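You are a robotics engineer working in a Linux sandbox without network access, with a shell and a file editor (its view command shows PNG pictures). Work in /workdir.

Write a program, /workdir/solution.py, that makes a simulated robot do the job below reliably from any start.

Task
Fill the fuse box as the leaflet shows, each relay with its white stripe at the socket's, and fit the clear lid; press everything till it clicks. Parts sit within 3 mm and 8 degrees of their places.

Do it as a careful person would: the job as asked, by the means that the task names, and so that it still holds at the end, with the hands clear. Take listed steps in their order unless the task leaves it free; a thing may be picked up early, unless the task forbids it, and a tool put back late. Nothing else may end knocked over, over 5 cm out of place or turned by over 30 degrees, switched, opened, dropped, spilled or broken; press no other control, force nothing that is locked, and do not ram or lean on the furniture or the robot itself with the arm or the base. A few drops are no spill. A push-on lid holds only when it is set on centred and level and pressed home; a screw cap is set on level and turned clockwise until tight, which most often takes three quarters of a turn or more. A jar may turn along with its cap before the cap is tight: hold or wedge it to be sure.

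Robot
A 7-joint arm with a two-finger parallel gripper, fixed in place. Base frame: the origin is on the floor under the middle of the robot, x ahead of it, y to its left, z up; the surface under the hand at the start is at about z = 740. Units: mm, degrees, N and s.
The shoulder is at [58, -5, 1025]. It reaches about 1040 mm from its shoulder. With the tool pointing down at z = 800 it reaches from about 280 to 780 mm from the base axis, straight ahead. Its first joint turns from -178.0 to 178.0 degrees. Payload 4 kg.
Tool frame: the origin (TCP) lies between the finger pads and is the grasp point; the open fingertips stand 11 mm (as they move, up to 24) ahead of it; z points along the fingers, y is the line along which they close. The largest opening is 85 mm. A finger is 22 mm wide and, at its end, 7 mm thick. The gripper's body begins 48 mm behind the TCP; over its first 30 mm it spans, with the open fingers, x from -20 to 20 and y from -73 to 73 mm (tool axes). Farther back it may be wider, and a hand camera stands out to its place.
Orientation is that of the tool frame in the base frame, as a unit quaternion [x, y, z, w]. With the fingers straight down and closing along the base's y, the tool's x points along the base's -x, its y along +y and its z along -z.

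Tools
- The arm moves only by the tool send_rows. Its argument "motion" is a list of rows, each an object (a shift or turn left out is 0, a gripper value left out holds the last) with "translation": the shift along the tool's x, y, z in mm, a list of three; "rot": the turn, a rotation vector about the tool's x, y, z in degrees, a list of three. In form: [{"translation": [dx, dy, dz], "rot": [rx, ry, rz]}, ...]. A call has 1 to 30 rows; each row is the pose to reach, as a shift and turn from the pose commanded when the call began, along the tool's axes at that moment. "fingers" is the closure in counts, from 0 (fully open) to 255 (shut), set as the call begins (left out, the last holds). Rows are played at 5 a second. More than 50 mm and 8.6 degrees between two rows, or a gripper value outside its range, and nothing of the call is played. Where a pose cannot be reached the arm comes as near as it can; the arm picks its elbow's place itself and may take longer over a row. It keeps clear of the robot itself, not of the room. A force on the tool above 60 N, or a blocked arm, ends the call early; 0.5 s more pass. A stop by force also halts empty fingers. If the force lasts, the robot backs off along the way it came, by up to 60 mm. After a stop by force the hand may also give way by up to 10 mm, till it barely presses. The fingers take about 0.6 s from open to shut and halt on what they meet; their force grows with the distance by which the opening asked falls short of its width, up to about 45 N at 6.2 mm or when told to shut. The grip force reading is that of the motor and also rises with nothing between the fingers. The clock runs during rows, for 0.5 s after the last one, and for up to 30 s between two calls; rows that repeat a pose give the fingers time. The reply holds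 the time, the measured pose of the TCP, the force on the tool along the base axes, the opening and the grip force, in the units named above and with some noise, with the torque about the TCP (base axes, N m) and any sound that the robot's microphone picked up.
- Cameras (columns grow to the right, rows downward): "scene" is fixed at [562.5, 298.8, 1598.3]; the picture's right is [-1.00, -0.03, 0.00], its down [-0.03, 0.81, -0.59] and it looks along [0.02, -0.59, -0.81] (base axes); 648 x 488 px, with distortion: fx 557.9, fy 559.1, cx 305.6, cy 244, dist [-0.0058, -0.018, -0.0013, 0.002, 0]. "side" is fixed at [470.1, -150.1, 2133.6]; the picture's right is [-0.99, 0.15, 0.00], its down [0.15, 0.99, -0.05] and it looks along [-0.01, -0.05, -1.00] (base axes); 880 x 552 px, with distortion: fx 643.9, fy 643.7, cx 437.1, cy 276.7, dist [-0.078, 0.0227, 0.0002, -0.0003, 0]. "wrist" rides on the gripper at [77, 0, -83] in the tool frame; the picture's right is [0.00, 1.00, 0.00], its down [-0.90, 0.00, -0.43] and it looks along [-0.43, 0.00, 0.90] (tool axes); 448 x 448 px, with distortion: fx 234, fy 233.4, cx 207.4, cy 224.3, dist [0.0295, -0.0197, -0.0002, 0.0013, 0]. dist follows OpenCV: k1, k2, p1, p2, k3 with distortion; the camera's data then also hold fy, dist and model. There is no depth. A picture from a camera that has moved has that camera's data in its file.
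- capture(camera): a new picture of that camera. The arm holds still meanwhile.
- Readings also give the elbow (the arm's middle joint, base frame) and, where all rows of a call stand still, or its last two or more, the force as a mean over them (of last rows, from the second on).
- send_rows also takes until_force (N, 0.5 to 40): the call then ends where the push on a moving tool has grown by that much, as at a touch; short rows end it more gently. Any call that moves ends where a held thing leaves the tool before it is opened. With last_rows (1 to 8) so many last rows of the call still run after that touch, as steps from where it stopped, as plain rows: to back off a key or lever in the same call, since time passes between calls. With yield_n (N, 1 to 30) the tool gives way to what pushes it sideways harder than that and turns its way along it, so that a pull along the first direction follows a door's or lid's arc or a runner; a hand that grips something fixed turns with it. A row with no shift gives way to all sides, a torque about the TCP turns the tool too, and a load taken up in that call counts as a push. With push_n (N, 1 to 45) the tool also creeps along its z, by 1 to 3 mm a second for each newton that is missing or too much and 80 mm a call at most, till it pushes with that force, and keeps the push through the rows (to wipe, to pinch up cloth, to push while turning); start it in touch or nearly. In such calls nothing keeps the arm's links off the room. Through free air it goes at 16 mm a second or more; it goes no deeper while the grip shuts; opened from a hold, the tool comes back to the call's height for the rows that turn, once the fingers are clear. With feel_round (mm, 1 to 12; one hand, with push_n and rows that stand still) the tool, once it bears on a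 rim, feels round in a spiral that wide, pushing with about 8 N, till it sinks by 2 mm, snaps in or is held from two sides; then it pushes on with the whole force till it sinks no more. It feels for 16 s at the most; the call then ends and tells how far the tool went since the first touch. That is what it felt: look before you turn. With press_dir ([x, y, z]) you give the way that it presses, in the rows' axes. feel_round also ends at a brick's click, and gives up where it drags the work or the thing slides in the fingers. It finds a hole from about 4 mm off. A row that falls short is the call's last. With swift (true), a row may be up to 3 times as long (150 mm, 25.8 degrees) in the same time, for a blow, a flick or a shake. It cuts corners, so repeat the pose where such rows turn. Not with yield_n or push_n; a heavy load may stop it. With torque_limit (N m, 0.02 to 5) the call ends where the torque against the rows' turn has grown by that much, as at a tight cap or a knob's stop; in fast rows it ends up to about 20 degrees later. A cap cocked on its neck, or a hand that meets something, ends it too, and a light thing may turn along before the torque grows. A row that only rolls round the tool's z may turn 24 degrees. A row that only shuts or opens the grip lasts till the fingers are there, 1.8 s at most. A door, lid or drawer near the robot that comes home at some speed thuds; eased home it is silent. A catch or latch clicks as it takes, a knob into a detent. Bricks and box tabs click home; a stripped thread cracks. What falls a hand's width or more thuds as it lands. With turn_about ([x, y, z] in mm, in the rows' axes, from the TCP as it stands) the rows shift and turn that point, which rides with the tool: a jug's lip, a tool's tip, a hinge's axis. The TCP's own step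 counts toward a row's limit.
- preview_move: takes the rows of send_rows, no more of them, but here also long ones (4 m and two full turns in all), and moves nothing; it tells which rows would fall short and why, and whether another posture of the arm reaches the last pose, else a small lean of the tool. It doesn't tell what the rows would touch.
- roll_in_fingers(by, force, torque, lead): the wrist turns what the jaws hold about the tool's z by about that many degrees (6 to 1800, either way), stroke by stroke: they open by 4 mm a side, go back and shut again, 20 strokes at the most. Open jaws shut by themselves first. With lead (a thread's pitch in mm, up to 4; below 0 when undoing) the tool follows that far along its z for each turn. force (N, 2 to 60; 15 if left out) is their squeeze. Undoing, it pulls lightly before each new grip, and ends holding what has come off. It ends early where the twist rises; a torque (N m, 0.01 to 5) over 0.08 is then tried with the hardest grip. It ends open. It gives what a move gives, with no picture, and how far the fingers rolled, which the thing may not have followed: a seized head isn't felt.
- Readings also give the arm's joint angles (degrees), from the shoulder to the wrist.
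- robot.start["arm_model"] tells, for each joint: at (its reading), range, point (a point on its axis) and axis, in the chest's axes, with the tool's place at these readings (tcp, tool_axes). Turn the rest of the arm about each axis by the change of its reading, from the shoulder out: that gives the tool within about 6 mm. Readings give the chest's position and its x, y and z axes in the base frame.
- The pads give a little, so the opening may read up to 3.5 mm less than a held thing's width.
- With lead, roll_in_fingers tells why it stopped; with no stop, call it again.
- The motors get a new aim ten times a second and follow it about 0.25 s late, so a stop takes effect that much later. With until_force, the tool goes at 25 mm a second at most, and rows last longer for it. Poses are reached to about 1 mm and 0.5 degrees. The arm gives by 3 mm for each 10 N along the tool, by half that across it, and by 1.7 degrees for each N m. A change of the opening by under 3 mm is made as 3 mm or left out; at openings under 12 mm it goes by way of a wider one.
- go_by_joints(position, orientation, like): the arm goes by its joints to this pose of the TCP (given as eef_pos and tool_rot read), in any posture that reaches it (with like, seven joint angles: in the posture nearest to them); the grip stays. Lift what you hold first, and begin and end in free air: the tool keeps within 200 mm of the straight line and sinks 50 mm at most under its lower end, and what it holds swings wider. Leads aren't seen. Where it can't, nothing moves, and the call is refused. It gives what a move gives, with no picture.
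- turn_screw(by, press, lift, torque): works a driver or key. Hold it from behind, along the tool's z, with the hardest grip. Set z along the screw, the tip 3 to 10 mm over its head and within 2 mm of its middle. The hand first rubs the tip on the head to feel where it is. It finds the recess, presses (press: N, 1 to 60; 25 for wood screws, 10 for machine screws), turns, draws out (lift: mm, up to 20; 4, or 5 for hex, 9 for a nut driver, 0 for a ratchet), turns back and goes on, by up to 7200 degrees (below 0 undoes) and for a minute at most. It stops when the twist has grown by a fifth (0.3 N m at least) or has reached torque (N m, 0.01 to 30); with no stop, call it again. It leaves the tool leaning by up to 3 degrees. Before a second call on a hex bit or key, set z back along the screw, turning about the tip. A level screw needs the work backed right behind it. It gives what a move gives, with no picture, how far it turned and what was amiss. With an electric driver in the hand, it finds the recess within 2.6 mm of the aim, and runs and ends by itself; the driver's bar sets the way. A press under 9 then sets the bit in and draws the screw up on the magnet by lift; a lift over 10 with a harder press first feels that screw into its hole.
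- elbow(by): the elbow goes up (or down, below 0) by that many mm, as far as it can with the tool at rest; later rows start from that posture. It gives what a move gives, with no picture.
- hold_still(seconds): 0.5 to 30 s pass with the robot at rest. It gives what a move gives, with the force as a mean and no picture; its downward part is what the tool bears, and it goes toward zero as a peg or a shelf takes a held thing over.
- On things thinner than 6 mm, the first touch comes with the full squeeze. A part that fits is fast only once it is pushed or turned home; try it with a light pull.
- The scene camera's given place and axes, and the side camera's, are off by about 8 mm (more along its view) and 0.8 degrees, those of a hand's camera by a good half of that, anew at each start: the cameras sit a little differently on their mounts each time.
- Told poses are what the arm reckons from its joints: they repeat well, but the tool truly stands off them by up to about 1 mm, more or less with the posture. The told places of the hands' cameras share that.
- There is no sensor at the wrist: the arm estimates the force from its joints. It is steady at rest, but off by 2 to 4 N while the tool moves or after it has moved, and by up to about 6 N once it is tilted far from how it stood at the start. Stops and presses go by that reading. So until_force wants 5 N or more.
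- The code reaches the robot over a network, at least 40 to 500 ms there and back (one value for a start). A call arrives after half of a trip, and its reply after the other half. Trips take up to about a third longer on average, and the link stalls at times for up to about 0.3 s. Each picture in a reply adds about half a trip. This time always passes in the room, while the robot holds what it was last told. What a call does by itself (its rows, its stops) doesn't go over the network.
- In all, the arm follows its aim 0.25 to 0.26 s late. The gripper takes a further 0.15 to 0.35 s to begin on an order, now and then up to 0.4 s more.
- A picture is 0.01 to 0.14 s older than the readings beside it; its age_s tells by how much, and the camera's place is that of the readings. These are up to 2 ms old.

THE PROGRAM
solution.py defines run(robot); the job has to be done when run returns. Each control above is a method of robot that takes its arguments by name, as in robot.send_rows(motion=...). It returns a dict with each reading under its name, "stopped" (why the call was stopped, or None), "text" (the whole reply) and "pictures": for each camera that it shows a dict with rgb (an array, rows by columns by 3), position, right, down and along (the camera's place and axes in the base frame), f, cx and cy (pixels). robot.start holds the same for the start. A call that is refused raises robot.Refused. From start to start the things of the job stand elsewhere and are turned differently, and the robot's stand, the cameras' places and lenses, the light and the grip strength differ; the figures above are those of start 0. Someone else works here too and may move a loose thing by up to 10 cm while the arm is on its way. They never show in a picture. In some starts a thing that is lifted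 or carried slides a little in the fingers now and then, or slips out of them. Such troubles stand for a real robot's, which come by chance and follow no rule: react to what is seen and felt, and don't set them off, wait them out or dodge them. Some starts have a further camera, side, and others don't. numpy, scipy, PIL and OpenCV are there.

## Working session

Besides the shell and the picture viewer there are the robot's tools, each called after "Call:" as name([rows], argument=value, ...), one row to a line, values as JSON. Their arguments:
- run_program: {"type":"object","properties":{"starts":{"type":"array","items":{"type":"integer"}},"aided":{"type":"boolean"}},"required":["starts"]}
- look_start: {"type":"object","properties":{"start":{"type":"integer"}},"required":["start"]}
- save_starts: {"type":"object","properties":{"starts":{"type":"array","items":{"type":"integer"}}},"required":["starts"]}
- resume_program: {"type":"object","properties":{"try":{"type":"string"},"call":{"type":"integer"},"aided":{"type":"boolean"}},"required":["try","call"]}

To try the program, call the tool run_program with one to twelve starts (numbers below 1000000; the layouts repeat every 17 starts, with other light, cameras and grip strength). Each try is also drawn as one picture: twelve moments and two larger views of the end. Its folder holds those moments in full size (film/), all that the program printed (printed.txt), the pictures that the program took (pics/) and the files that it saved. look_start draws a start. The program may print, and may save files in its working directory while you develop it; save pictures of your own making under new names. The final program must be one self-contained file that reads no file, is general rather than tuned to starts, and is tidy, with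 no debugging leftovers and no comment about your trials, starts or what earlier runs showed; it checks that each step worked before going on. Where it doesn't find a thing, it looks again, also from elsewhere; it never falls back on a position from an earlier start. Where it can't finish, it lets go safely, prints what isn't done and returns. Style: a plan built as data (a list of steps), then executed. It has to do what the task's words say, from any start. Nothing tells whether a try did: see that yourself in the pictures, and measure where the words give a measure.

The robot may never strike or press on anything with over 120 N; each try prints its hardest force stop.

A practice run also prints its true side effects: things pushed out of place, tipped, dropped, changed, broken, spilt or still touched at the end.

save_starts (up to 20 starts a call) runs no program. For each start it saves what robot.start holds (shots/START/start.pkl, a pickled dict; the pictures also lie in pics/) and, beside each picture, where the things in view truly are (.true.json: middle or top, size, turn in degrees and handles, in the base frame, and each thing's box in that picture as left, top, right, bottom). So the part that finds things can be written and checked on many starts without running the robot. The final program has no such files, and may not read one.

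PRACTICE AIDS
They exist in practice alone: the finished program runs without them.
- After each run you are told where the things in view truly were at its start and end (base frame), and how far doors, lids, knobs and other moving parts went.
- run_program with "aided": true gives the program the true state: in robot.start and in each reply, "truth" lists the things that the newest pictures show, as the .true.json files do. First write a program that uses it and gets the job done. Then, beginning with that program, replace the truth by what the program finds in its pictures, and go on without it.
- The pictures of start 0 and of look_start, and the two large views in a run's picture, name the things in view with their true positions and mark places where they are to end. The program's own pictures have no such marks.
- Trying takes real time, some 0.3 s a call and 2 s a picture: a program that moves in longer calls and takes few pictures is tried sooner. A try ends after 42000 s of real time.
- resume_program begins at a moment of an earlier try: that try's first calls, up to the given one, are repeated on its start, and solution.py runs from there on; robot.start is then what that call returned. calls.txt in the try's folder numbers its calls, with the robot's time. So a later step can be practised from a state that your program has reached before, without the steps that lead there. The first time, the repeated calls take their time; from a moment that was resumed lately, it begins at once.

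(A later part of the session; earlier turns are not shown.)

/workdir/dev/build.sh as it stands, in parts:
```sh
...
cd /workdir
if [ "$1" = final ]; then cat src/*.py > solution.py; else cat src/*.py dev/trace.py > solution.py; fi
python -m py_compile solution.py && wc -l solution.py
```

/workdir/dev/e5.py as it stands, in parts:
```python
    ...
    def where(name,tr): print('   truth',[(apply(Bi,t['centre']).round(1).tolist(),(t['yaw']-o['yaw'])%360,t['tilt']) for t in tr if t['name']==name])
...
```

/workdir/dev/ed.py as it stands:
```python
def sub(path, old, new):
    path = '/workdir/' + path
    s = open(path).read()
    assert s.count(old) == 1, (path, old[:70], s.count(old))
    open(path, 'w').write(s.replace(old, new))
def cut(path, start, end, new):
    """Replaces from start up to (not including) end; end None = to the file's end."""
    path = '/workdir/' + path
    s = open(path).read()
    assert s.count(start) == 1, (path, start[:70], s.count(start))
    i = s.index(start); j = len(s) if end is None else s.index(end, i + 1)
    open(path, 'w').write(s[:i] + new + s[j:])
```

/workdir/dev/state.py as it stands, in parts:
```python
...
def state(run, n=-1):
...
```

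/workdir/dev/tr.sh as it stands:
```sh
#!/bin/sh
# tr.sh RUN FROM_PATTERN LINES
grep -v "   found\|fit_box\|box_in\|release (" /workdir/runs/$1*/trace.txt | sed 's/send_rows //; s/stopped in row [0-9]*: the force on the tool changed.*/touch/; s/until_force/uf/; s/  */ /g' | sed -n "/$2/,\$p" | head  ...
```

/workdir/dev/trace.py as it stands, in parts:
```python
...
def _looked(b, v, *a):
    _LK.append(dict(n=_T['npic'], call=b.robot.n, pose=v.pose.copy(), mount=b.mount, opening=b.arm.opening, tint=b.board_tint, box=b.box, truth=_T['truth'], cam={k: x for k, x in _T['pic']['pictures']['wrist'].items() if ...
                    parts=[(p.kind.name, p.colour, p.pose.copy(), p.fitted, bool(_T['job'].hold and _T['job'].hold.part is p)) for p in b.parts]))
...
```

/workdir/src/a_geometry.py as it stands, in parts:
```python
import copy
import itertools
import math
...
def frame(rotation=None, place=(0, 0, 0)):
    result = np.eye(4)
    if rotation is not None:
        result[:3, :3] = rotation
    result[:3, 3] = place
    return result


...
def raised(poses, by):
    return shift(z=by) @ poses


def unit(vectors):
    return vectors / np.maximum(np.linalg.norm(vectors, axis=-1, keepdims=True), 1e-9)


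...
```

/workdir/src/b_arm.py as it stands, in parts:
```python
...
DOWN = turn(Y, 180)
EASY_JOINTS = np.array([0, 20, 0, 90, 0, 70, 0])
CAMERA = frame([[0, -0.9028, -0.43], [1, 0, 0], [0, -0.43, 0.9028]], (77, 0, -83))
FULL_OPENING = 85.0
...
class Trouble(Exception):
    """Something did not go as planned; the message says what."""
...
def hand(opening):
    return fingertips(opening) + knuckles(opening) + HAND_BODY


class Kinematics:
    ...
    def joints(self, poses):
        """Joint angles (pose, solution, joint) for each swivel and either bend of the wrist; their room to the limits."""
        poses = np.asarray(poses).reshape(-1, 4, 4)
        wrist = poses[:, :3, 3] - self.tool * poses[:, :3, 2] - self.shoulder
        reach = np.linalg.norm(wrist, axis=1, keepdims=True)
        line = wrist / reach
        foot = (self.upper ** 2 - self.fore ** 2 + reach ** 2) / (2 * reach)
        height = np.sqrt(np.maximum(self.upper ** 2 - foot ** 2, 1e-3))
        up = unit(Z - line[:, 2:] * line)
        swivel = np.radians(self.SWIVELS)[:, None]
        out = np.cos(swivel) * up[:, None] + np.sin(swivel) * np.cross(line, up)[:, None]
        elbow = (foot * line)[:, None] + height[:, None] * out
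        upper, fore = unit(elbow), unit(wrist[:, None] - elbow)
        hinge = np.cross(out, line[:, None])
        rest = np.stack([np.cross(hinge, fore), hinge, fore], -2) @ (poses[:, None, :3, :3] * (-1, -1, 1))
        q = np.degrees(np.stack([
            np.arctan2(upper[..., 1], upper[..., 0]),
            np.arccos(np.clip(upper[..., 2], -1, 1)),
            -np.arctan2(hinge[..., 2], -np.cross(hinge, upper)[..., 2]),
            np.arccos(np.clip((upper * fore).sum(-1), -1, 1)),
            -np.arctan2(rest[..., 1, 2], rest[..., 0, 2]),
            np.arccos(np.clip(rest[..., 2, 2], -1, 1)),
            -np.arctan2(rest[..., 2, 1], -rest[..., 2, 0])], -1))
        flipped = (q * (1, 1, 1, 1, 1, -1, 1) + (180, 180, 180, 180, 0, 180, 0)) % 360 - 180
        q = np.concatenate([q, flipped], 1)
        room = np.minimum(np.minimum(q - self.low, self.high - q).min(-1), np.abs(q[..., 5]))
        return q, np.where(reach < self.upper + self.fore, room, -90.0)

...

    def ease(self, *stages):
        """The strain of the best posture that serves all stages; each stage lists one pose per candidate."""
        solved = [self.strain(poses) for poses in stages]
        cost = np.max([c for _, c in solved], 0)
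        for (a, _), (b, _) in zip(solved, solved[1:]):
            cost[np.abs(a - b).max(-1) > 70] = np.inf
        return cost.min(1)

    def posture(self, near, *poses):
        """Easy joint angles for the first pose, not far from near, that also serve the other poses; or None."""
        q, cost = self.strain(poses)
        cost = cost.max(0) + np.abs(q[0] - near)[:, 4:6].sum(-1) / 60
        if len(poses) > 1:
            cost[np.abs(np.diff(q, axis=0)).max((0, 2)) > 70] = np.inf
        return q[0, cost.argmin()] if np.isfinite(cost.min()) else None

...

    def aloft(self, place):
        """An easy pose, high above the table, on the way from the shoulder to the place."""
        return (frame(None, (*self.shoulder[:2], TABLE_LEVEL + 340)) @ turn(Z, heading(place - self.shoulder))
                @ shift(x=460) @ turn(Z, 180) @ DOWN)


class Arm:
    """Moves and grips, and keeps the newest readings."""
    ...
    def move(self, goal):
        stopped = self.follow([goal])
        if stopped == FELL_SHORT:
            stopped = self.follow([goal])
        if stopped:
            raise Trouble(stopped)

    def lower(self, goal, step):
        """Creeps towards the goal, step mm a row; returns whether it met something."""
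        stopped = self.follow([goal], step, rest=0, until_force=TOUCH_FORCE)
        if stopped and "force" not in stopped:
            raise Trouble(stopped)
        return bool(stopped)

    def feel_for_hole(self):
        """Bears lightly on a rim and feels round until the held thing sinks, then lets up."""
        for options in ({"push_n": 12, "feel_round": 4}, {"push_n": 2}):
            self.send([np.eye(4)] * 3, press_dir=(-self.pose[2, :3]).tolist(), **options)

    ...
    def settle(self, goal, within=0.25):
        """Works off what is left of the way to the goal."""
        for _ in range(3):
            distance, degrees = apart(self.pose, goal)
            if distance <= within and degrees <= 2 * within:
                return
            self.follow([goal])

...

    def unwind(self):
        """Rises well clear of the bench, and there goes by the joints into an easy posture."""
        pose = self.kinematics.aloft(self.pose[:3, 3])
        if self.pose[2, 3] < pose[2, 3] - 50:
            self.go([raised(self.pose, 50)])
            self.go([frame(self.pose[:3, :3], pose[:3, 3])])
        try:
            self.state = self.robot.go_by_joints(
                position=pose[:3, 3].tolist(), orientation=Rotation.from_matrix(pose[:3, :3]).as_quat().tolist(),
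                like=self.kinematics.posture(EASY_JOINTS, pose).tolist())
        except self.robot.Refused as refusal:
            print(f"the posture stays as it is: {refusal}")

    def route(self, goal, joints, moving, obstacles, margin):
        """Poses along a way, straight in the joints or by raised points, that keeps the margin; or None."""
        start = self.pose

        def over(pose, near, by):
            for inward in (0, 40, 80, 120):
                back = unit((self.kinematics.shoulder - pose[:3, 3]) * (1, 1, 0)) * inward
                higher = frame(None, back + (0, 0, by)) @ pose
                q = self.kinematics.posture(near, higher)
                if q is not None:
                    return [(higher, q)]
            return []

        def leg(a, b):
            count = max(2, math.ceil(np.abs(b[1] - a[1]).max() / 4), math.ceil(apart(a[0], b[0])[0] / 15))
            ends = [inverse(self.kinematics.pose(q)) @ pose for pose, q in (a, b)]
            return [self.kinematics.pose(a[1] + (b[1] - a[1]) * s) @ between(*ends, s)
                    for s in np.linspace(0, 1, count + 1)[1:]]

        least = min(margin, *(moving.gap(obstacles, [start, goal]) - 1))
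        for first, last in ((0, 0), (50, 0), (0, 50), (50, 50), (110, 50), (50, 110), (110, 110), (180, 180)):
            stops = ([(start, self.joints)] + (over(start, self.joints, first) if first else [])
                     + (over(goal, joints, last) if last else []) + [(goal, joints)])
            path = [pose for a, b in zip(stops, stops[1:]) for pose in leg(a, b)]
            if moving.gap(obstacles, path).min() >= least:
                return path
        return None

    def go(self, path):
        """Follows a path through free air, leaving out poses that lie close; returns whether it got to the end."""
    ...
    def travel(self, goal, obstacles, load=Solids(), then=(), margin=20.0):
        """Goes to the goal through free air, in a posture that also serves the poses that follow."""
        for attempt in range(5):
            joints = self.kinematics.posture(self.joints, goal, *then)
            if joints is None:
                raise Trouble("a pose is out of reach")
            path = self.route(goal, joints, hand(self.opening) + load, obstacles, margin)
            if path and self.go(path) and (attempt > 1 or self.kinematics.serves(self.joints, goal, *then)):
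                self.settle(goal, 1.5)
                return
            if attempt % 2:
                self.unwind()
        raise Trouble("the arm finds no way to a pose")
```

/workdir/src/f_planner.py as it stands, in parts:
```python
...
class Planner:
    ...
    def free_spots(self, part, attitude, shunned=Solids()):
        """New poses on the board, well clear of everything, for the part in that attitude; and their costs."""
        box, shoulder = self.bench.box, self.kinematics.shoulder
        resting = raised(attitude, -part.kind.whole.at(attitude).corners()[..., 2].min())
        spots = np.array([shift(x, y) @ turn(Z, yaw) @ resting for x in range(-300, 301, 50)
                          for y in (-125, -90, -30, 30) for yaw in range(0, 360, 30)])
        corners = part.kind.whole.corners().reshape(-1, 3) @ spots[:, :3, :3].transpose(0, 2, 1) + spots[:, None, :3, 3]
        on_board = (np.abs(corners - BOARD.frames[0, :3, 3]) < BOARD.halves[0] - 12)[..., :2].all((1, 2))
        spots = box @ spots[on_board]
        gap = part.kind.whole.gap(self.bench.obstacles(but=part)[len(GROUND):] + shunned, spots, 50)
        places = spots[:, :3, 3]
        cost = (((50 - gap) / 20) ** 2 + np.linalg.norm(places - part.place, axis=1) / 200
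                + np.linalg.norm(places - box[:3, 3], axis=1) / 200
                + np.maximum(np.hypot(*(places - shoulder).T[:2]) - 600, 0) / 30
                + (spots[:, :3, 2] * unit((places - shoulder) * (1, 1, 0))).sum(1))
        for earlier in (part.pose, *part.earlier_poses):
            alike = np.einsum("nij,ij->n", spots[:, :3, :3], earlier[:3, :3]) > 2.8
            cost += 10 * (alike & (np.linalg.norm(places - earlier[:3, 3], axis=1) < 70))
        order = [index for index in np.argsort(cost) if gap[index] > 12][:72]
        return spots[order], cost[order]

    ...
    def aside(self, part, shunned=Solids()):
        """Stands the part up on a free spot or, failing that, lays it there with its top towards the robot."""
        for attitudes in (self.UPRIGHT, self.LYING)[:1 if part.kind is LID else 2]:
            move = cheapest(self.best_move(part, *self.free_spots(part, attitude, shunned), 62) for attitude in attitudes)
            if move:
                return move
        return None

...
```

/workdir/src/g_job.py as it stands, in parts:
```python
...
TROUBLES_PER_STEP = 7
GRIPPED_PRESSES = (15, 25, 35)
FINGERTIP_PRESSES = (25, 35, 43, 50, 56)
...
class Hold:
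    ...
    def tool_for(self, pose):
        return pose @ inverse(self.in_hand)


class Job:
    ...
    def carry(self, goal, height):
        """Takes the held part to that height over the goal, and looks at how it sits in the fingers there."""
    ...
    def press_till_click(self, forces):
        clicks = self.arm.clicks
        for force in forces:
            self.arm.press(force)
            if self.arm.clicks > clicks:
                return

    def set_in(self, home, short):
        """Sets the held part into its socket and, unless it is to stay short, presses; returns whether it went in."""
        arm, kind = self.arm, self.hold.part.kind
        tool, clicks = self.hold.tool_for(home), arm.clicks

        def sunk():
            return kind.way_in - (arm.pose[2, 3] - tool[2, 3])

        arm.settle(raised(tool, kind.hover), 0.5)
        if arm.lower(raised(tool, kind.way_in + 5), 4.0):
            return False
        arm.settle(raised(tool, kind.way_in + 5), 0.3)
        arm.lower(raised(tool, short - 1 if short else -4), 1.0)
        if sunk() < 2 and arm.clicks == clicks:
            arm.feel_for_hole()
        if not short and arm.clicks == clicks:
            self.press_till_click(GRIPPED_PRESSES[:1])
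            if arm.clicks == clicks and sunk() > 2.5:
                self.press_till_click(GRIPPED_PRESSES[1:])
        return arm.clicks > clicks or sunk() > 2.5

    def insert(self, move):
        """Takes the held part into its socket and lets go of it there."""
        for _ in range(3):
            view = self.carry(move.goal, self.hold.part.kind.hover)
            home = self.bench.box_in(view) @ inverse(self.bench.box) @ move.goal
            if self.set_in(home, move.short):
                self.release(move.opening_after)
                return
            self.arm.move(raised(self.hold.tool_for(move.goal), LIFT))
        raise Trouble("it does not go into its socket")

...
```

Call:
run_program(starts=[15,18,20,23], aided=true)

```text
start 15: the program ran to its end; ended at 2194 s after 949 calls; force stops 1, the hardest at 60 N; side effects: none; picture: runs/025_start15/film.png
truly, at the start (base frame, mm): grey relay middle [711.0, -223.0, 767.0], turned -135.0 degrees; blue relay middle [534.0, -322.0, 763.0], turned 141.0 degrees; grey relay middle [671.0, -146.0, 757.0], turned 135.0 degrees; orange relay middle [669.0, -266.0, 767.0], turned -135.0 degrees; yellow fuse middle [316.0, -515.0, 751.0], turned 78.0 degrees; red fuse middle [454.0, -567.0, 755.0], turned 102.0 degrees; green fuse middle [366.0, -643.0, 755.0], turned -34.0 degrees; pink fuse middle [403.0, -501.0, 755.0], turned 30.0 degrees; green fuse middle [363.0, -506.0, 755.0], turned -77.0 degrees; blue fuse middle [305.0, -556.0, 755.0], turned -31.0 degrees; pink fuse middle [401.0, -607.0, 755.0], turned 42.0 degrees; clear lid middle [803.0, -344.0, 781.0], turned 70.0 degrees
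truly, at the end (base frame, mm): grey relay middle [654.0, -460.0, 800.0], turned -135.0 degrees; blue relay middle [627.0, -487.0, 800.0], turned -135.0 degrees; grey relay middle [600.0, -514.0, 800.0], turned -135.0 degrees; orange relay middle [573.0, -541.0, 800.0], turned -135.0 degrees; yellow fuse middle [623.0, -416.0, 793.0], turned 45.0 degrees; red fuse middle [607.0, -432.0, 793.0], turned 45.0 degrees; green fuse middle [560.0, -478.0, 793.0], turned -135.0 degrees; pink fuse middle [576.0, -463.0, 793.0], turned -135.0 degrees; green fuse middle [592.0, -447.0, 793.0], turned -135.0 degrees; blue fuse middle [545.0, -494.0, 793.0], turned 45.0 degrees; pink fuse middle [530.0, -510.0, 793.0], turned 45.0 degrees; clear lid middle [595.0, -481.0, 807.0], turned 45.0 degrees; engine fuse box middle [595.0, -481.0, 777.0], turned -135.0 degrees; fuse box board middle [584.0, -471.0, 744.0], turned -135.0 degrees
orange relay into A/C: it does not go into its socket
red 50 A fuse: stopped in row 3: the held thing left the tool; the commanded pose is now the measured one
the posture stays as it is: it found no way there; nothing moved
red 50 A fuse: it is not where it was
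red 50 A fuse: it is not where it was
the posture stays as it is: it found no way there; nothing moved
the posture stays as it is: it found no way there; nothing moved
all parts and the lid have clicked home
calls 946 pictures 192 cpu 184

start 18: the program ran to its end; ended at 1463 s after 710 calls; force stops 0; side effects: none; picture: runs/025_start18/film.png
truly, at the start (base frame, mm): grey relay middle [747.0, -47.0, 767.0], turned -135.0 degrees; blue relay middle [552.0, -126.0, 757.0], turned 135.0 degrees; grey relay middle [829.0, -22.0, 763.0], turned -1.0 degrees; orange relay middle [704.0, -89.0, 767.0], turned -135.0 degrees; yellow fuse middle [366.0, -371.0, 755.0], turned 138.0 degrees; red fuse middle [560.0, -451.0, 755.0], turned -98.0 degrees; green fuse middle [269.0, -491.0, 746.0], turned 123.0 degrees; pink fuse middle [427.0, -320.0, 755.0], turned -85.0 degrees; green fuse middle [436.0, -393.0, 761.0], turned -135.0 degrees; blue fuse middle [324.0, -498.0, 755.0], turned -17.0 degrees; pink fuse middle [402.0, -509.0, 755.0], turned -3.0 degrees; clear lid middle [817.0, -160.0, 781.0], turned -135.0 degrees; engine fuse box middle [630.0, -305.0, 777.0], turned -135.0 degrees; fuse box board middle [619.0, -294.0, 744.0], turned -135.0 degrees; white fuse middle [492.0, -450.0, 761.0], turned -135.0 degrees
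truly, at the end (base frame, mm): grey relay middle [689.0, -283.0, 800.0], turned -135.0 degrees; blue relay middle [662.0, -310.0, 800.0], turned -135.0 degrees; grey relay middle [635.0, -337.0, 800.0], turned -135.0 degrees; orange relay middle [608.0, -364.0, 800.0], turned -135.0 degrees; yellow fuse middle [658.0, -240.0, 793.0], turned 45.0 degrees; red fuse middle [642.0, -255.0, 793.0], turned 45.0 degrees; green fuse middle [596.0, -302.0, 793.0], turned -135.0 degrees; pink fuse middle [611.0, -286.0, 793.0], turned 45.0 degrees; green fuse middle [627.0, -271.0, 793.0], turned -136.0 degrees; blue fuse middle [580.0, -318.0, 793.0], turned 45.0 degrees; pink fuse middle [565.0, -333.0, 793.0], turned 45.0 degrees; clear lid middle [630.0, -305.0, 807.0], turned -135.0 degrees; engine fuse box middle [630.0, -305.0, 777.0], turned -135.0 degrees; fuse box board middle [619.0, -294.0, 744.0], turned -135.0 degrees; white fuse middle [492.0, -450.0, 761.0], turned -135.0 degrees
the posture stays as it is: it found no way there; nothing moved
the posture stays as it is: it found no way there; nothing moved
all parts and the lid have clicked home
calls 708 pictures 140 cpu 149

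start 20: the program ran to its end; ended at 1774 s after 781 calls; force stops 1, the hardest at 60 N; side effects: none; picture: runs/025_start20/film.png
truly, at the start (base frame, mm): grey relay middle [747.0, -117.0, 767.0], turned -135.0 degrees; blue relay middle [608.0, -140.0, 754.0], turned 141.0 degrees; grey relay middle [771.0, -32.0, 763.0], turned 50.0 degrees; orange relay middle [704.0, -160.0, 767.0], turned -135.0 degrees; yellow fuse middle [354.0, -503.0, 755.0], turned -7.0 degrees; red fuse middle [526.0, -460.0, 755.0], turned 137.0 degrees; green fuse middle [401.0, -659.0, 752.0], turned -81.0 degrees; pink fuse middle [405.0, -395.0, 755.0], turned -23.0 degrees; green fuse middle [320.0, -440.0, 747.0], turned 13.0 degrees; blue fuse middle [323.0, -561.0, 755.0], turned 47.0 degrees; pink fuse middle [386.0, -571.0, 755.0], turned -137.0 degrees; clear lid middle [834.0, -201.0, 781.0], turned 52.0 degrees
truly, at the end (base frame, mm): grey relay middle [689.0, -354.0, 800.0], turned -135.0 degrees; blue relay middle [662.0, -381.0, 800.0], turned -135.0 degrees; grey relay middle [635.0, -408.0, 800.0], turned -135.0 degrees; orange relay middle [608.0, -435.0, 800.0], turned -135.0 degrees; yellow fuse middle [658.0, -310.0, 793.0], turned 45.0 degrees; red fuse middle [642.0, -326.0, 793.0], turned 45.0 degrees; green fuse middle [596.0, -373.0, 793.0], turned 45.0 degrees; pink fuse middle [611.0, -357.0, 793.0], turned 45.0 degrees; green fuse middle [627.0, -341.0, 793.0], turned -135.0 degrees; blue fuse middle [580.0, -388.0, 793.0], turned 45.0 degrees; pink fuse middle [565.0, -404.0, 793.0], turned -135.0 degrees; clear lid middle [630.0, -375.0, 807.0], turned 45.0 degrees; engine fuse box middle [630.0, -375.0,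 777.0], turned -135.0 degrees; fuse box board middle [619.0, -365.0, 744.0], turned -135.0 degrees; white fuse middle [492.0, -520.0, 761.0], turned -135.0 degrees
all parts and the lid have clicked home
calls 781 pictures 156 cpu 157

start 23: the program ran to its end; ended at 1811 s after 821 calls; force stops 0; side effects: none; picture: runs/025_start23/film.png
truly, at the start (base frame, mm): grey relay middle [711.0, -153.0, 767.0], turned -135.0 degrees; blue relay middle [507.0, -216.0, 758.0], turned 121.0 degrees; grey relay middle [792.0, -164.0, 763.0], turned -164.0 degrees; orange relay middle [669.0, -195.0, 767.0], turned -135.0 degrees; yellow fuse middle [317.0, -368.0, 746.0], turned -130.0 degrees; red fuse middle [529.0, -546.0, 755.0], turned -63.0 degrees; green fuse middle [300.0, -645.0, 747.0], turned 115.0 degrees; pink fuse middle [443.0, -446.0, 755.0], turned 168.0 degrees; green fuse middle [395.0, -493.0, 755.0], turned 104.0 degrees; blue fuse middle [298.0, -528.0, 755.0], turned -102.0 degrees; pink fuse middle [411.0, -571.0, 755.0], turned 171.0 degrees; clear lid middle [763.0, -293.0, 781.0], turned 126.0 degrees; engine fuse box middle [595.0, -411.0, 777.0], turned -135.0 degrees; fuse box board middle [584.0, -400.0, 744.0], turned -135.0 degrees; white fuse middle [457.0, -556.0, 761.0], turned -135.0 degrees
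truly, at the end (base frame, mm): grey relay middle [654.0, -389.0, 800.0], turned -135.0 degrees; blue relay middle [627.0, -416.0, 800.0], turned -135.0 degrees; grey relay middle [600.0, -443.0, 800.0], turned -135.0 degrees; orange relay middle [573.0, -470.0, 800.0], turned -135.0 degrees; yellow fuse middle [623.0, -346.0, 793.0], turned 45.0 degrees; red fuse middle [607.0, -361.0, 793.0], turned 45.0 degrees; green fuse middle [561.0, -408.0, 793.0], turned 45.0 degrees; pink fuse middle [576.0, -392.0, 793.0], turned 45.0 degrees; green fuse middle [592.0, -377.0, 793.0], turned 45.0 degrees; blue fuse middle [545.0, -423.0, 793.0], turned -135.0 degrees; pink fuse middle [529.0, -439.0, 793.0], turned 45.0 degrees; clear lid middle [594.0, -411.0, 807.0], turned -135.0 degrees; engine fuse box middle [594.0, -411.0, 777.0], turned -135.0 degrees; fuse box board middle [584.0, -400.0, 744.0], turned -135.0 degrees; white fuse middle [457.0, -556.0, 761.0], turned -135.0 degrees
grey relay into HORN: it is not where it was
grey relay into HORN: there is no way to grip it
first green 40 A fuse: stopped in row 12: the arm was blocked; the commanded pose is now the measured one
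the posture stays as it is: it found no way there; nothing moved
all parts and the lid have clicked home
calls 820 pictures 164 cpu 169
```

```bash
cd /workdir && wc -l src/*.py solution.py | tail -3 && for r in 15 18 20 23; do echo == $r; grep -h "UNWIND\|not serving\|fell short\|TROUBLE\|SEARCH\|go_by" runs/025_start$r/trace.txt | cut -c1-130; done
```

```text
   297 src/g_job.py
  1775 solution.py
  3468 total
== 15
[601] TROUBLE in advance it does not go into its socket
[894]    not serving (-15.5,69.3,79.9,71.3,112.8,-87.6,-140.0)
[896]    not serving (-15.8,69.7,79.9,70.3,112.9,-88.1,-141.6)
[896]   UNWIND (-15.8,69.7,79.9,70.3,112.9,-88.1,-141.6)
[897] TROUBLE in go stopped in row 3: the held thing left the tool; the commanded pose is now the measured one
[939]   UNWIND (8.0,71.4,78.7,98.9,109.0,-40.6,-70.4)
[948] TROUBLE in inspect it is not where it was
[958]   UNWIND (8.1,72.1,79.1,98.9,108.3,-40.9,-69.9)
[963]     #427 go_by_joints {}  (49.8,-258.6,331.3) F (2.5,3.1,-0.1) op 85.0  
[979] TROUBLE in inspect it is not where it was
[993] SEARCH_BOX []
[1223]    not serving (0.7,77.9,82.4,66.0,137.9,-77.4,-75.3)
[1223]   UNWIND (0.7,77.9,82.4,66.0,137.9,-77.4,-75.3)
[1251]    not serving (-4.8,74.5,83.1,75.9,117.4,-69.6,-73.2)
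[1252]    not serving (-4.9,74.3,82.9,75.8,117.8,-69.4,-73.6)
[1252]   UNWIND (-4.9,74.3,82.9,75.8,117.8,-69.4,-73.6)
[1256]     #552 go_by_joints {}  (52.8,-259.0,331.2) F (1.0,0.8,-0.8) op 85.3  
[1452]    not serving (-4.1,84.2,98.2,70.1,118.7,-84.5,-59.0)
[1452]   UNWIND (-4.1,84.2,98.2,70.1,118.7,-84.5,-59.0)
[1474]    not serving (-8.7,81.4,94.5,76.8,105.8,-77.3,-64.8)
[1475]    not serving (-8.8,81.3,94.8,77.2,105.2,-77.6,-63.8)
[1475]   UNWIND (-8.8,81.3,94.8,77.2,105.2,-77.6,-63.8)
[1479]     #645 go_by_joints {}  (88.5,-261.2,331.1) F (2.1,0.1,-1.2) op 85.3  
[1803]    not serving (-116.0,77.1,-65.8,114.6,-22.0,-9.4,104.7)
[2035]    not serving (2.7,77.8,85.6,88.9,119.8,-53.9,-97.8)
[2035]   UNWIND (2.7,77.8,85.6,88.9,119.8,-53.9,-97.8)
[2039]     #884 go_by_joints {}  (89.1,-261.4,331.5) F (0.2,0.8,-2.3) op 85.3  
== 18
[813]    not serving (-98.0,89.6,-87.7,103.0,-123.9,-47.6,133.4)
[813]   UNWIND (-98.0,89.6,-87.7,103.0,-123.9,-47.6,133.4)
[1137]   UNWIND (-103.7,70.5,-74.9,102.5,-122.4,-37.2,92.5)
[1148]     #560 go_by_joints {}  (190.8,-159.6,330.1) F (0.4,-0.2,0.2) op 85.1  
[1413]   UNWIND (2.8,64.5,37.5,36.3,156.1,-68.0,151.3)
== 20
[301]   UNWIND (42.1,63.9,57.5,104.1,54.1,-20.1,-43.1)
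[312]     #140 go_by_joints {}  (-174.9,-332.0,331.2) F (0.4,-0.3,0.2) op 84.7  
[646]    not serving (-91.3,78.6,-83.5,91.4,-123.1,-53.0,105.7)
[646]   UNWIND (-91.3,78.6,-83.5,91.4,-123.1,-53.0,105.7)
[650]     #292 go_by_joints {}  (64.2,-214.8,331.1) F (0.6,0.9,-0.7) op 85.2  
== 23
[343] TROUBLE in inspect it is not where it was
[378] TROUBLE in advance there is no way to grip it
[469]    not serving (-83.6,61.5,-55.7,110.4,-3.2,3.8,75.3)
[474]    not serving (-84.4,62.6,-57.3,110.5,18.0,3.9,55.0)
[474]   UNWIND (-84.4,62.6,-57.3,110.5,18.0,3.9,55.0)
[478]     #213 go_by_joints {}  (-54.6,-231.9,330.7) F (0.9,-0.4,0.4) op 85.1  
[1049] TROUBLE in go stopped in row 12: the arm was blocked; the commanded pose is now the measured one
[1323]    not serving (-84.6,74.4,-83.5,69.5,-106.9,-89.6,151.0)
[1323]   UNWIND (-84.6,74.4,-83.5,69.5,-106.9,-89.6,151.0)
```

```bash
cd /workdir && dev/tr.sh 025_start15 "STEP orange" 50 170
```

```text
[510] STEP orange relay into A/C
[525] inspect #232 pic56 orange relay (-205.2,-100.5,17.8) tilt 0 ERR (-0.4,-0.6,-0.7) tilt 0 yaw 1 13
[525] pick cost 14.7 w 28.0 op 46.0 tilt 10>10 to (57.0,27.0,56.3) up 1 short 5.5
[536] confirm pic57 orange relay (-204.9,-100.3,17.7) tilt 0 ERR (-0.2,-0.5,-0.7) tilt 0 yaw 0
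[558] carry #248 pic58 orange relay (57.1,27.0,86.7) tilt 0 ERR (-0.5,0.2,-1.7) tilt 0 yaw -0 op 28.1 shift (0.2,0.1,-0.8) 0.1
[564] #253 {'uf': 6.0} (57.2,27.0,93.1) F (1.1,1.2,2.2) op 28.1 touch
[567] set_in False (-0.3,0.2,9.9)
[572] carry #258 pic59 orange relay (57.1,25.6,85.4) tilt 0 ERR (0.2,-0.6,-2.0) tilt 0 yaw -0 op 28.1 shift (0.3,0.1,-0.8) 0.1
[580] #264 {'uf': 6.0} (57.0,26.8,92.9) F (0.6,1.3,1.0) op 28.1 touch
[583] set_in False (0.1,0.1,9.8)
[588] carry #268 pic60 orange relay (56.4,26.5,86.1) tilt 0 ERR (0.3,-0.3,-1.3) tilt 0 yaw 0 op 28.1 shift (0.3,0.1,-1.0) 0.2
[596] #275 {'uf': 6.0} (57.0,26.7,92.6) F (0.5,0.6,1.8) op 28.1 touch
[600] set_in False (0.0,0.1,9.7)
[601] TROUBLE in advance it does not go into its socket
[610] carry #280 pic61 orange relay (-49.9,-125.1,56.9) tilt 0 ERR (-0.7,0.1,-0.5) tilt 0 yaw -0 op 28.1 shift (0.1,0.2,0.0) 0.1
[612] #282 {'uf': 6.0} (-49.7,-125.4,51.0) F (-0.2,1.2,0.0) op 28.1 touch
[633] inspect #291 pic64 orange relay (-49.2,-125.0,18.0) tilt 0 ERR (0.6,-0.4,-0.5) tilt 0 yaw 0 13
[633] pick cost 14.7 w 28.0 op 46.0 tilt 10>10 to (57.0,27.0,56.3) up 1 short 5.5
[643] confirm pic65 orange relay (-49.8,-124.7,17.9) tilt 0 ERR (0.1,-0.1,-0.6) tilt 0 yaw 0
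[660] carry #303 pic66 orange relay (56.4,26.9,87.0) tilt 0 ERR (0.3,0.1,-0.4) tilt 1 yaw 0 op 28.1 shift (0.2,0.0,-0.4) 0.1
[673] set_in True (0.2,-0.3,8.8)
[676] height pic67 10.6 orange relay (57.0,27.0,50.8) tilt 0 ERR (-0.5,0.2,-10.6) tilt 1 yaw -0
[676] FINGERTIPS
[684] #317 {'uf': 6.0} (56.9,29.9,102.2) F (0.1,0.4,1.8) op 0.0 touch
[687] #318 {'uf': 25.0} 25 (56.5,29.2,98.2) F (0.3,0.1,-0.4) op 0.0 touch
[691] #319 {'uf': 35.0} 35 (55.9,30.3,97.8) F (-1.2,3.7,3.6) op 0.0 touch
[697] #321 {'uf': 28.8} 43 (56.1,30.1,93.6) F (-1.4,2.2,2.4) op 0.0 snap touch
[705] height pic68 -0.9 orange relay (57.0,27.0,50.8) tilt 0 ERR (-0.5,0.2,-0.6) tilt 0 yaw -0
[705] STEP yellow 60 A fuse
[724] inspect #332 pic71 yellow fuse (220.8,-173.6,1.8) tilt 74 ERR (-0.2,-0.5,0.4) tilt 74 yaw 0 13
[724] pick cost 12.1 w 14.0 op 32.0 tilt 26>50 to (50.0,-125.0,12.0) up 1 short 0.0
[734] confirm pic72 yellow fuse (220.6,-173.2,1.7) tilt 74 ERR (-0.4,-0.0,0.3) tilt 74 yaw -0
[749] carry #342 pic73 yellow fuse (50.2,-125.5,51.2) tilt 0 ERR (-0.3,0.4,-0.3) tilt 0 yaw 0 op 14.0 shift (-0.2,-0.0,0.3) 0.0
[750] #344 {'uf': 6.0} (61.3,-143.6,28.3) F (0.0,-0.4,1.1) op 14.0 touch
[778] inspect #354 pic76 yellow fuse (50.8,-124.2,12.3) tilt 0 ERR (0.3,0.3,-0.1) tilt 0 yaw -0 13
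[778] pick cost 5.4 w 14.0 op 32.0 tilt 5>5 to (-66.0,-26.0,44.0) up 1 short 0
[795] confirm pic77 yellow fuse (50.7,-124.1,12.3) tilt 0 ERR (0.1,0.3,-0.1) tilt 0 yaw -0
[817] carry #369 pic78 yellow fuse (-66.0,-25.1,78.2) tilt 0 ERR (0.2,1.2,-0.2) tilt 0 yaw -0 op 14.0 shift (-0.1,0.0,0.2) 0.0
[826] #376 {'uf': 6.0} (-66.1,-24.1,76.3) F (1.7,-0.4,2.9) op 14.0 touch
[830] #377 {'uf': 14.999999999999998} 15 (-66.0,-23.4,73.3) F (2.8,-1.6,0.9) op 14.0 touch
[833] #378 {'uf': 25.0} 25 (-66.0,-23.9,69.5) F (1.3,0.6,0.1) op 14.0 snap touch
[836] set_in True (0.1,-0.3,0.2)
[840] height pic79 0.6 yellow fuse (-66.0,-26.0,44.0) tilt 0 ERR (0.2,0.3,-0.4) tilt 0 yaw -0
[840] STEP red 50 A fuse
[855] inspect #388 pic82 red fuse (160.1,-38.3,5.7) tilt 90 ERR (0.0,0.6,-0.7) tilt 90 yaw 2 13
[855] pick cost 3.8 w 14.0 op 32.0 tilt 0>0 to (50.0,-125.0,6.0) up 0 short 0.0
[868] confirm pic83 red fuse (159.7,-38.3,5.7) tilt 90 ERR (-0.4,0.6,-0.7) tilt 90 yaw 1
[894] not serving (-15.5,69.3,79.9,71.3,112.8,-87.6,-140.0)
[896] not serving (-15.8,69.7,79.9,70.3,112.9,-88.1,-141.6)
[896] UNWIND (-15.8,69.7,79.9,70.3,112.9,-88.1,-141.6)
```

```bash
cd /workdir && dev/tr.sh 025_start23 "STEP grey relay into HORN" 22 170; echo; dev/tr.sh 025_start23 "STEP first green" 12 170; echo;  dev/tr.sh 025_start15 "^.897. TROUBLE" 16 330
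```

```text
[328] STEP grey relay into HORN
[343] TROUBLE in inspect it is not where it was
[359] inspect #168 pic46 grey relay (-314.0,-35.4,13.2) tilt 90 ERR (-0.1,0.1,0.1) tilt 90 yaw -84 13
[378] inspect #174 pic49 clear lid (-202.0,36.0,31.6) tilt 0 ERR (0.2,0.8,0.4) tilt 0 yaw -0 13
[378] TROUBLE in advance there is no way to grip it
[391] inspect #180 pic52 grey relay (-314.0,-35.6,13.4) tilt 90 ERR (-0.1,-0.1,0.3) tilt 90 yaw 67 13
[391] pick cost 9.2 w 28.0 op 46.0 tilt 10>10 to (-100.0,-125.0,14.0) up 0 short 0.0
[405] confirm pic53 grey relay (-314.0,-35.9,13.4) tilt 90 ERR (-0.1,-0.4,0.3) tilt 90 yaw 59
[427] carry #195 pic54 grey relay (-104.9,-122.6,52.5) tilt 90 ERR (-0.3,0.5,-0.6) tilt 90 yaw -59 op 28.0 shift (-0.2,-0.3,1.3) 0.0
[429] #197 {'uf': 6.0} (-104.9,-121.8,42.8) F (0.5,-0.3,1.1) op 28.0 touch
[450] inspect #206 pic57 grey relay (-104.2,-121.9,12.9) tilt 90 ERR (-0.4,0.5,-0.2) tilt 90 yaw -47 13
[450] pick cost 6.1 w 28.0 op 46.0 tilt 50>40 to (-100.0,-125.0,23.5) up 1 short 0.0
[469] not serving (-83.6,61.5,-55.7,110.4,-3.2,3.8,75.3)
[474] not serving (-84.4,62.6,-57.3,110.5,18.0,3.9,55.0)
[474] UNWIND (-84.4,62.6,-57.3,110.5,18.0,3.9,55.0)
[478] #213 go_by_joints {} (-54.6,-231.9,330.7) F (0.9,-0.4,0.4) op 85.1 
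[488] confirm pic58 grey relay (-103.9,-121.6,12.9) tilt 90 ERR (-0.0,0.8,-0.2) tilt 90 yaw -67
[510] carry #229 pic59 grey relay (-99.8,-125.2,57.9) tilt 0 ERR (-0.1,0.1,-0.2) tilt 0 yaw -0 op 28.0 shift (-0.0,0.1,0.0) 0.0
[511] #231 {'uf': 6.0} (-85.0,-124.6,36.5) F (-2.2,-1.9,-1.0) op 28.0 touch
[533] inspect #240 pic62 grey relay (-99.8,-124.8,17.1) tilt 0 ERR (-0.2,0.4,0.0) tilt 0 yaw 1 13
[533] pick cost 5.2 w 28.0 op 46.0 tilt 0>0 to (19.0,27.0,56.3) up 1 short 0
[549] confirm pic63 grey relay (-99.8,-125.0,17.2) tilt 0 ERR (-0.1,0.3,0.0) tilt 0 yaw 0

[980] STEP first green 40 A fuse
[999] inspect #462 pic101 green fuse (199.4,-83.1,5.3) tilt 90 ERR (-0.1,0.3,0.1) tilt 90 yaw 1 13
[999] pick cost 18.8 w 14.0 op 32.0 tilt 45>45 to (200.0,-90.0,12.0) up 1 short 0.0
[1012] confirm pic102 green fuse (199.4,-83.5,5.3) tilt 90 ERR (-0.1,-0.0,0.1) tilt 90 yaw 1
[1046] #481 {} (190.3,-104.1,98.9) F (2.9,1.1,0.4) op 14.0 stopped in row 12: the arm was blocked; the commanded pose is now the 
[1049] TROUBLE in go stopped in row 12: the arm was blocked; the commanded pose is now the measured one
[1070] carry #487 pic103 green fuse (200.0,-90.4,53.2) tilt 1 ERR (0.6,0.1,0.1) tilt 1 yaw -1 op 14.0 shift (-0.2,0.0,-0.2) 0.1
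[1072] #489 {'uf': 6.0} (189.1,-107.6,26.6) F (2.8,0.4,1.9) op 14.0 touch
[1093] inspect #498 pic106 green fuse (200.0,-89.5,11.4) tilt 0 ERR (-0.2,0.4,0.3) tilt 0 yaw 2 13
[1093] pick cost 5.1 w 12.0 op 30.0 tilt 0>0 to (-22.0,-26.0,44.0) up 1 short 0
[1109] confirm pic107 green fuse (200.1,-89.5,11.4) tilt 0 ERR (-0.0,0.3,0.3) tilt 0 yaw 2
[1127] carry #514 pic108 green fuse (-22.2,-26.0,77.2) tilt 0 ERR (-0.3,0.3,0.0) tilt 0 yaw -1 op 12.0 shift (-0.0,-0.1,0.7) 0.0

[897] TROUBLE in go stopped in row 3: the held thing left the tool; the commanded pose is now the measured one
[930] SURVEY ['pink fuse(225.9,-47.6,5.5)', 'pink fuse(148.8,-121.3,5.7)', 'green fuse(276.1,-46.4,5.5)', 'green fuse(181.4,-146.3,6.2)', 'blue fuse(256.5,-152.0,5.9)', 'lid(-243.7,50.6,23.7)', 'grey fuse(199.8,5.4,11.5)', 'red fuse(49.4,-122.1,6.0)']
[939] UNWIND (8.0,71.4,78.7,98.9,109.0,-40.6,-70.4)
[948] TROUBLE in inspect it is not where it was
[958] UNWIND (8.1,72.1,79.1,98.9,108.3,-40.9,-69.9)
[963] #427 go_by_joints {} (49.8,-258.6,331.3) F (2.5,3.1,-0.1) op 85.0 
[979] TROUBLE in inspect it is not where it was
[993] SEARCH_BOX []
[1025] SURVEY ['pink fuse(225.9,-47.6,5.5)', 'pink fuse(148.8,-121.3,5.7)', 'green fuse(276.1,-46.4,5.5)', 'green fuse(181.4,-146.3,6.2)', 'blue fuse(256.5,-152.0,5.9)', 'lid(-243.7,50.6,23.7)', 'grey fuse(199.8,5.4,11.5)', 'red fuse(-46.6,-129.8,5.8)']
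[1045] inspect #463 pic108 red fuse (-46.3,-130.0,5.7) tilt 90 ERR (-0.6,0.1,-0.7) tilt 90 yaw -0 13
[1045] pick cost 12.9 w 14.0 op 32.0 tilt 55>35 to (-50.0,-125.0,12.0) up 1 short 0.0
[1054] confirm pic109 red fuse (-46.3,-129.7,5.7) tilt 90 ERR (-0.6,0.5,-0.7) tilt 90 yaw 0
[1076] carry #477 pic110 red fuse (-49.8,-125.2,51.9) tilt 0 ERR (0.1,0.8,-0.6) tilt 0 yaw -0 op 14.0 shift (-0.2,-0.0,-0.3) 0.1
[1078] #479 {'uf': 6.0} (-34.1,-134.2,28.5) F (-0.6,0.4,3.0) op 14.0 touch
[1110] inspect #490 pic113 red fuse (-49.9,-125.0,12.3) tilt 0 ERR (0.7,0.2,-0.2) tilt 0 yaw -2 13
[1110] pick cost 6.2 w 12.0 op 30.0 tilt 0>0 to (-44.0,-26.0,44.0) up 1 short 0
```

```bash
cd /workdir/dev && python - <<'E'
from ed import *
f='src/b_arm.py'
sub(f,'''"""Joint angles (pose, solution, joint) for each swivel and either bend of the wrist; their room to the limits."""''',
'''"""Joint angles (pose, swivel of the elbow, joint) and each solution's room to the limits."""''')
cut(f,'''        flipped = (q *''','''    def ease(''','''        room = np.minimum(q - self.low, self.high - q).min(-1)
        return q, np.where(reach < self.upper + self.fore, room, -90.0)

    def strain(self, poses):
        """Per pose and swivel: 0 for an easy posture, growing towards the limits, inf beyond them.

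        The wrist must stay bent wherever the arm puts its elbow, or it may turn over.
        """
        q, room = self.joints(poses)
        likely = q[:, np.abs(self.SWIVELS) <= 30]
        bend = (likely[..., 5] * (np.abs(likely[..., 4]) < 125)).min(1, keepdims=True)
        cost = (self.SWIVELS / 25) ** 2 + (np.maximum(25 - room, 0) / 10) ** 2 + (np.maximum(35 - bend, 0) / 10) ** 2
        return q, np.where((room > 4) & (bend > 12), cost, np.inf)

''')
cut(f,'''    def posture(self''','''    def aloft(''','''    def posture(self, *poses):
        """Joint angles at the first pose from which the following ones are best reached, or None."""
        q, cost = self.strain(poses)
        cost = cost.max(0)
        cost[np.abs(q - q[0]).max((0, 2)) > 70] = np.inf
        return q[0, cost.argmin()] if np.isfinite(cost.min()) else None

    def serves(self, joints, *poses):
        """Whether these joint angles are a posture for the first pose from which the others can be reached."""
        q, room = self.joints(poses)
        misfit = np.abs(q[0] - joints).max(-1)
        return misfit.min() < 25 and room[:, misfit.argmin()].min() > 2

''')
sub(f,'EASY_JOINTS = np.array([0, 20, 0, 90, 0, 70, 0])\n','')
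cut(f,'''    def unwind(self):''','''    def route(''','''    def raise_elbow(self):
        if abs(self.joints[2]) > 30:
            with contextlib.suppress(self.robot.Refused):
                self.state = self.robot.elbow(by=300)

    def unwind(self):
        """Rises well clear of the bench, and there goes by the joints, in short steps, into an easy posture."""
        easy = self.kinematics.aloft(self.pose[:3, 3])
        if self.pose[2, 3] < easy[2, 3] - 50:
            self.go([raised(self.pose, 50)])
            self.go([frame(self.pose[:3, :3], easy[:3, 3])])
        goal = self.kinematics.posture(easy)
        for joints in np.linspace(self.joints, goal, math.ceil(np.abs(goal - self.joints).max() / 45) + 1)[1:]:
            pose = self.kinematics.pose(joints)
            pose[2, 3] = max(pose[2, 3], easy[2, 3] - 100)
            with contextlib.suppress(self.robot.Refused):
                self.state = self.robot.go_by_joints(position=pose[:3, 3].tolist(), like=joints.tolist(),
                                                     orientation=Rotation.from_matrix(pose[:3, :3]).as_quat().tolist())

''')
sub(f,'def over(pose, near, by):','def over(pose, by):')
sub(f,'self.kinematics.posture(near, higher)','self.kinematics.posture(higher)')
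sub(f,'over(start, self.joints, first)','over(start, first)')
sub(f,'over(goal, joints, last)','over(goal, last)')
cut(f,'''        for attempt in range(5):''',None,'''        joints = self.kinematics.posture(goal, *then)
        if joints is None:
            raise Trouble("a pose is out of reach")
        for attempt in range(4):
            if attempt > 1 or self.joints[5] < 0:
                self.unwind()
            self.raise_elbow()
            path = self.route(goal, joints, hand(self.opening) + load, obstacles, margin)
            if path and self.go(path) and (attempt > 1 or self.kinematics.serves(self.joints, goal, *then)):
                self.settle(goal, 1.5)
                return
        raise Trouble("the arm finds no way to a pose")
''')
sub('src/a_geometry.py','import copy\n','import contextlib\nimport copy\n')
f='src/f_planner.py'
sub(f,'''+ (spots[:, :3, 2] * unit((places - shoulder) * (1, 1, 0))).sum(1))''','''+ 2 * (spots[:, :3, 2] * unit((places - shoulder) * (1, 1, 0))).sum(1) ** 2)''')
sub(f,'lays it there with its top towards the robot.','lays it there, crosswise to the arm.')
f='src/g_job.py'
cut(f,'''    def set_in(self, home, short):''','''        def sunk():''','''    def set_in(self, home, forces):
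        """Sets the held part into its socket and presses with these forces; returns whether it went in."""
        arm, kind = self.arm, self.hold.part.kind
        tool, clicks = self.hold.tool_for(home), arm.clicks

''')
cut(f,'''        arm.lower(raised(tool, short - 1''','''    def insert(''','''        arm.lower(raised(tool, -4), 1.0)
        if sunk() < 2 and arm.clicks == clicks:
            arm.feel_for_hole()
        if arm.clicks == clicks:
            self.press_till_click(forces[:1])
        if arm.clicks == clicks and sunk() > 2.5:
            self.press_till_click(forces[1:])
        return arm.clicks > clicks or sunk() > 2.5

''')
sub(f,'''        for _ in range(3):
            view = self.carry(move.goal''','''        for first_push in FIRST_PUSHES:
            view = self.carry(move.goal''')
sub(f,'''self.set_in(home, move.short)''','''self.set_in(home, (first_push,) + (() if move.short else GRIPPED_PRESSES))''')
sub(f,'''GRIPPED_PRESSES = (15, 25, 35)''','''FIRST_PUSHES = (15, 18, 22)
GRIPPED_PRESSES = (25, 35)''')
sub('dev/trace.py',"pose=v.pose.copy(), mount","pose=v.pose.copy(), joints=b.arm.joints, mount")
E
cd /workdir; cat src/a_geometry.py src/b_arm.py > solution.py && cat >> solution.py <<'E'

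def run(robot):
    np.set_printoptions(precision=0, suppress=True, linewidth=200)
    a = Arm(robot)
    class R:
        Refused = robot.Refused
        def __getattr__(s, n):
            def call(**k):
                try: o = getattr(robot, n)(**k)
                except robot.Refused as e:
                    print(n, 'refused', e); raise
                print(n, round(o['time_s']), np.array(o['eef_pos']), np.array(o['joint angles']), np.array(k.get('like', [])), o['stopped']); return o
            return call
    a.robot = R()
    print(a.joints, a.pose[:3, 3])
    a.unwind()
    a.robot.elbow(by=-80)
    a.state = a.robot.elbow(by=-40)
    a.raise_elbow()
E
```

```text
(no output)
```

Call:
resume_program(try="023_start23", call=150)

```text
start 23: the program ran to its end; ended at 351 s after 10 calls; force stops 0; side effects: fb relay1 is still touched; picture: runs/026_start23/film.png
truly, at the start (base frame, mm): grey relay middle [711.0, -153.0, 767.0], turned -135.0 degrees; blue relay middle [507.0, -216.0, 758.0], turned 121.0 degrees; grey relay middle [792.0, -164.0, 763.0], turned -164.0 degrees; orange relay middle [669.0, -195.0, 767.0], turned -135.0 degrees; yellow fuse middle [317.0, -368.0, 746.0], turned -130.0 degrees; red fuse middle [529.0, -546.0, 755.0], turned -63.0 degrees; green fuse middle [300.0, -645.0, 747.0], turned 115.0 degrees; pink fuse middle [443.0, -446.0, 755.0], turned 168.0 degrees; green fuse middle [395.0, -493.0, 755.0], turned 104.0 degrees; blue fuse middle [298.0, -528.0, 755.0], turned -102.0 degrees; pink fuse middle [411.0, -571.0, 755.0], turned 171.0 degrees; clear lid middle [763.0, -293.0, 781.0], turned 126.0 degrees; engine fuse box middle [595.0, -411.0, 777.0], turned -135.0 degrees;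 fuse box board middle [584.0, -400.0, 744.0], turned -135.0 degrees; white fuse middle [457.0, -556.0, 761.0], turned -135.0 degrees
truly, at the end (base frame, mm): grey relay middle [654.0, -390.0, 800.0], turned -134.0 degrees; blue relay middle [633.0, -545.0, 1239.0], turned 176.0 degrees; grey relay middle [792.0, -164.0, 763.0], turned -160.0 degrees; orange relay middle [669.0, -195.0, 767.0], turned -135.0 degrees; yellow fuse middle [317.0, -368.0, 746.0], turned -130.0 degrees; red fuse middle [529.0, -546.0, 755.0], turned -63.0 degrees; green fuse middle [300.0, -645.0, 747.0], turned 115.0 degrees; pink fuse middle [443.0, -446.0, 755.0], turned 168.0 degrees; green fuse middle [395.0, -493.0, 755.0], turned 104.0 degrees; blue fuse middle [298.0, -527.0, 755.0], turned -102.0 degrees; pink fuse middle [411.0, -571.0, 755.0], turned 171.0 degrees; clear lid middle [763.0, -293.0, 781.0], turned 126.0 degrees
[-32.  61.  46.  84.  99. -96. -35.] [ 531. -298.  846.]
send_rows 335 [ 531. -298.  896.] [-31.  57.  49.  83. 101. -99. -39.] [] None
send_rows 336 [ 448. -246. 1080.] [ -31.   31.   49.   89.  118. -104.  -50.] [] None
go_by_joints 339 [ 594. -392. 1150.] [-31.  28.  39.  87.  96. -66. -40.] [-31.  29.  39.  86.  94. -67. -40.] None
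go_by_joints 342 [ 616. -530. 1247.] [-32.  26.  28.  84.  72. -28. -30.] [-31.  27.  30.  84.  71. -29. -30.] None
go_by_joints refused it found no way there; nothing moved
go_by_joints refused it found no way there; nothing moved
go_by_joints refused it found no way there; nothing moved
elbow 346 [ 616. -530. 1246.] [ -8.  43.  82.  85.  60. -56. -49.] [] None
elbow 347 [ 616. -530. 1247.] [ -7.  50.  91.  85.  56. -63. -54.] [] None
elbow 350 [ 616. -530. 1247.] [-42.  25.  13.  84.  73. -23. -26.] [] None
```

```bash
cd /workdir; tail -12 runs/026_start23/calls.txt; cat src/a_geometry.py src/b_arm.py > solution.py && cat >> solution.py <<'E'

def run(robot):
    np.set_printoptions(precision=0, suppress=True, linewidth=200)
    a = Arm(robot); K = a.kinematics
    def gj(q, like=True):
        p = K.pose(q); k = dict(like=list(map(float, q))) if like else {}
        try:
            a.state = o = robot.go_by_joints(position=p[:3, 3].tolist(), orientation=Rotation.from_matrix(p[:3, :3]).as_quat().tolist(), **k)
            print('ok', round(o['time_s']), np.array(o['eef_pos']), a.joints, np.array(q), o['stopped'])
        except robot.Refused as e: print('refused', p[:3, 3], np.array(q), e)
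    print(a.joints, a.pose[:3, 3])
    q = a.joints
    for q6 in (-10, 10, 30, 50, 50, 70):
        q[5] = q6; gj(q)
    print(a.state['text'])
E
```

```text
146 322.3 s send_rows
147 323.4 s send_rows
148 325.1 s send_rows
149 326.4 s send_rows
150 333.2 s send_rows
151 334.6 s send_rows
152 336.5 s send_rows
153 339.3 s go_by_joints
154 342.2 s go_by_joints
155 345.6 s elbow
156 347.0 s elbow
157 350.5 s elbow
```

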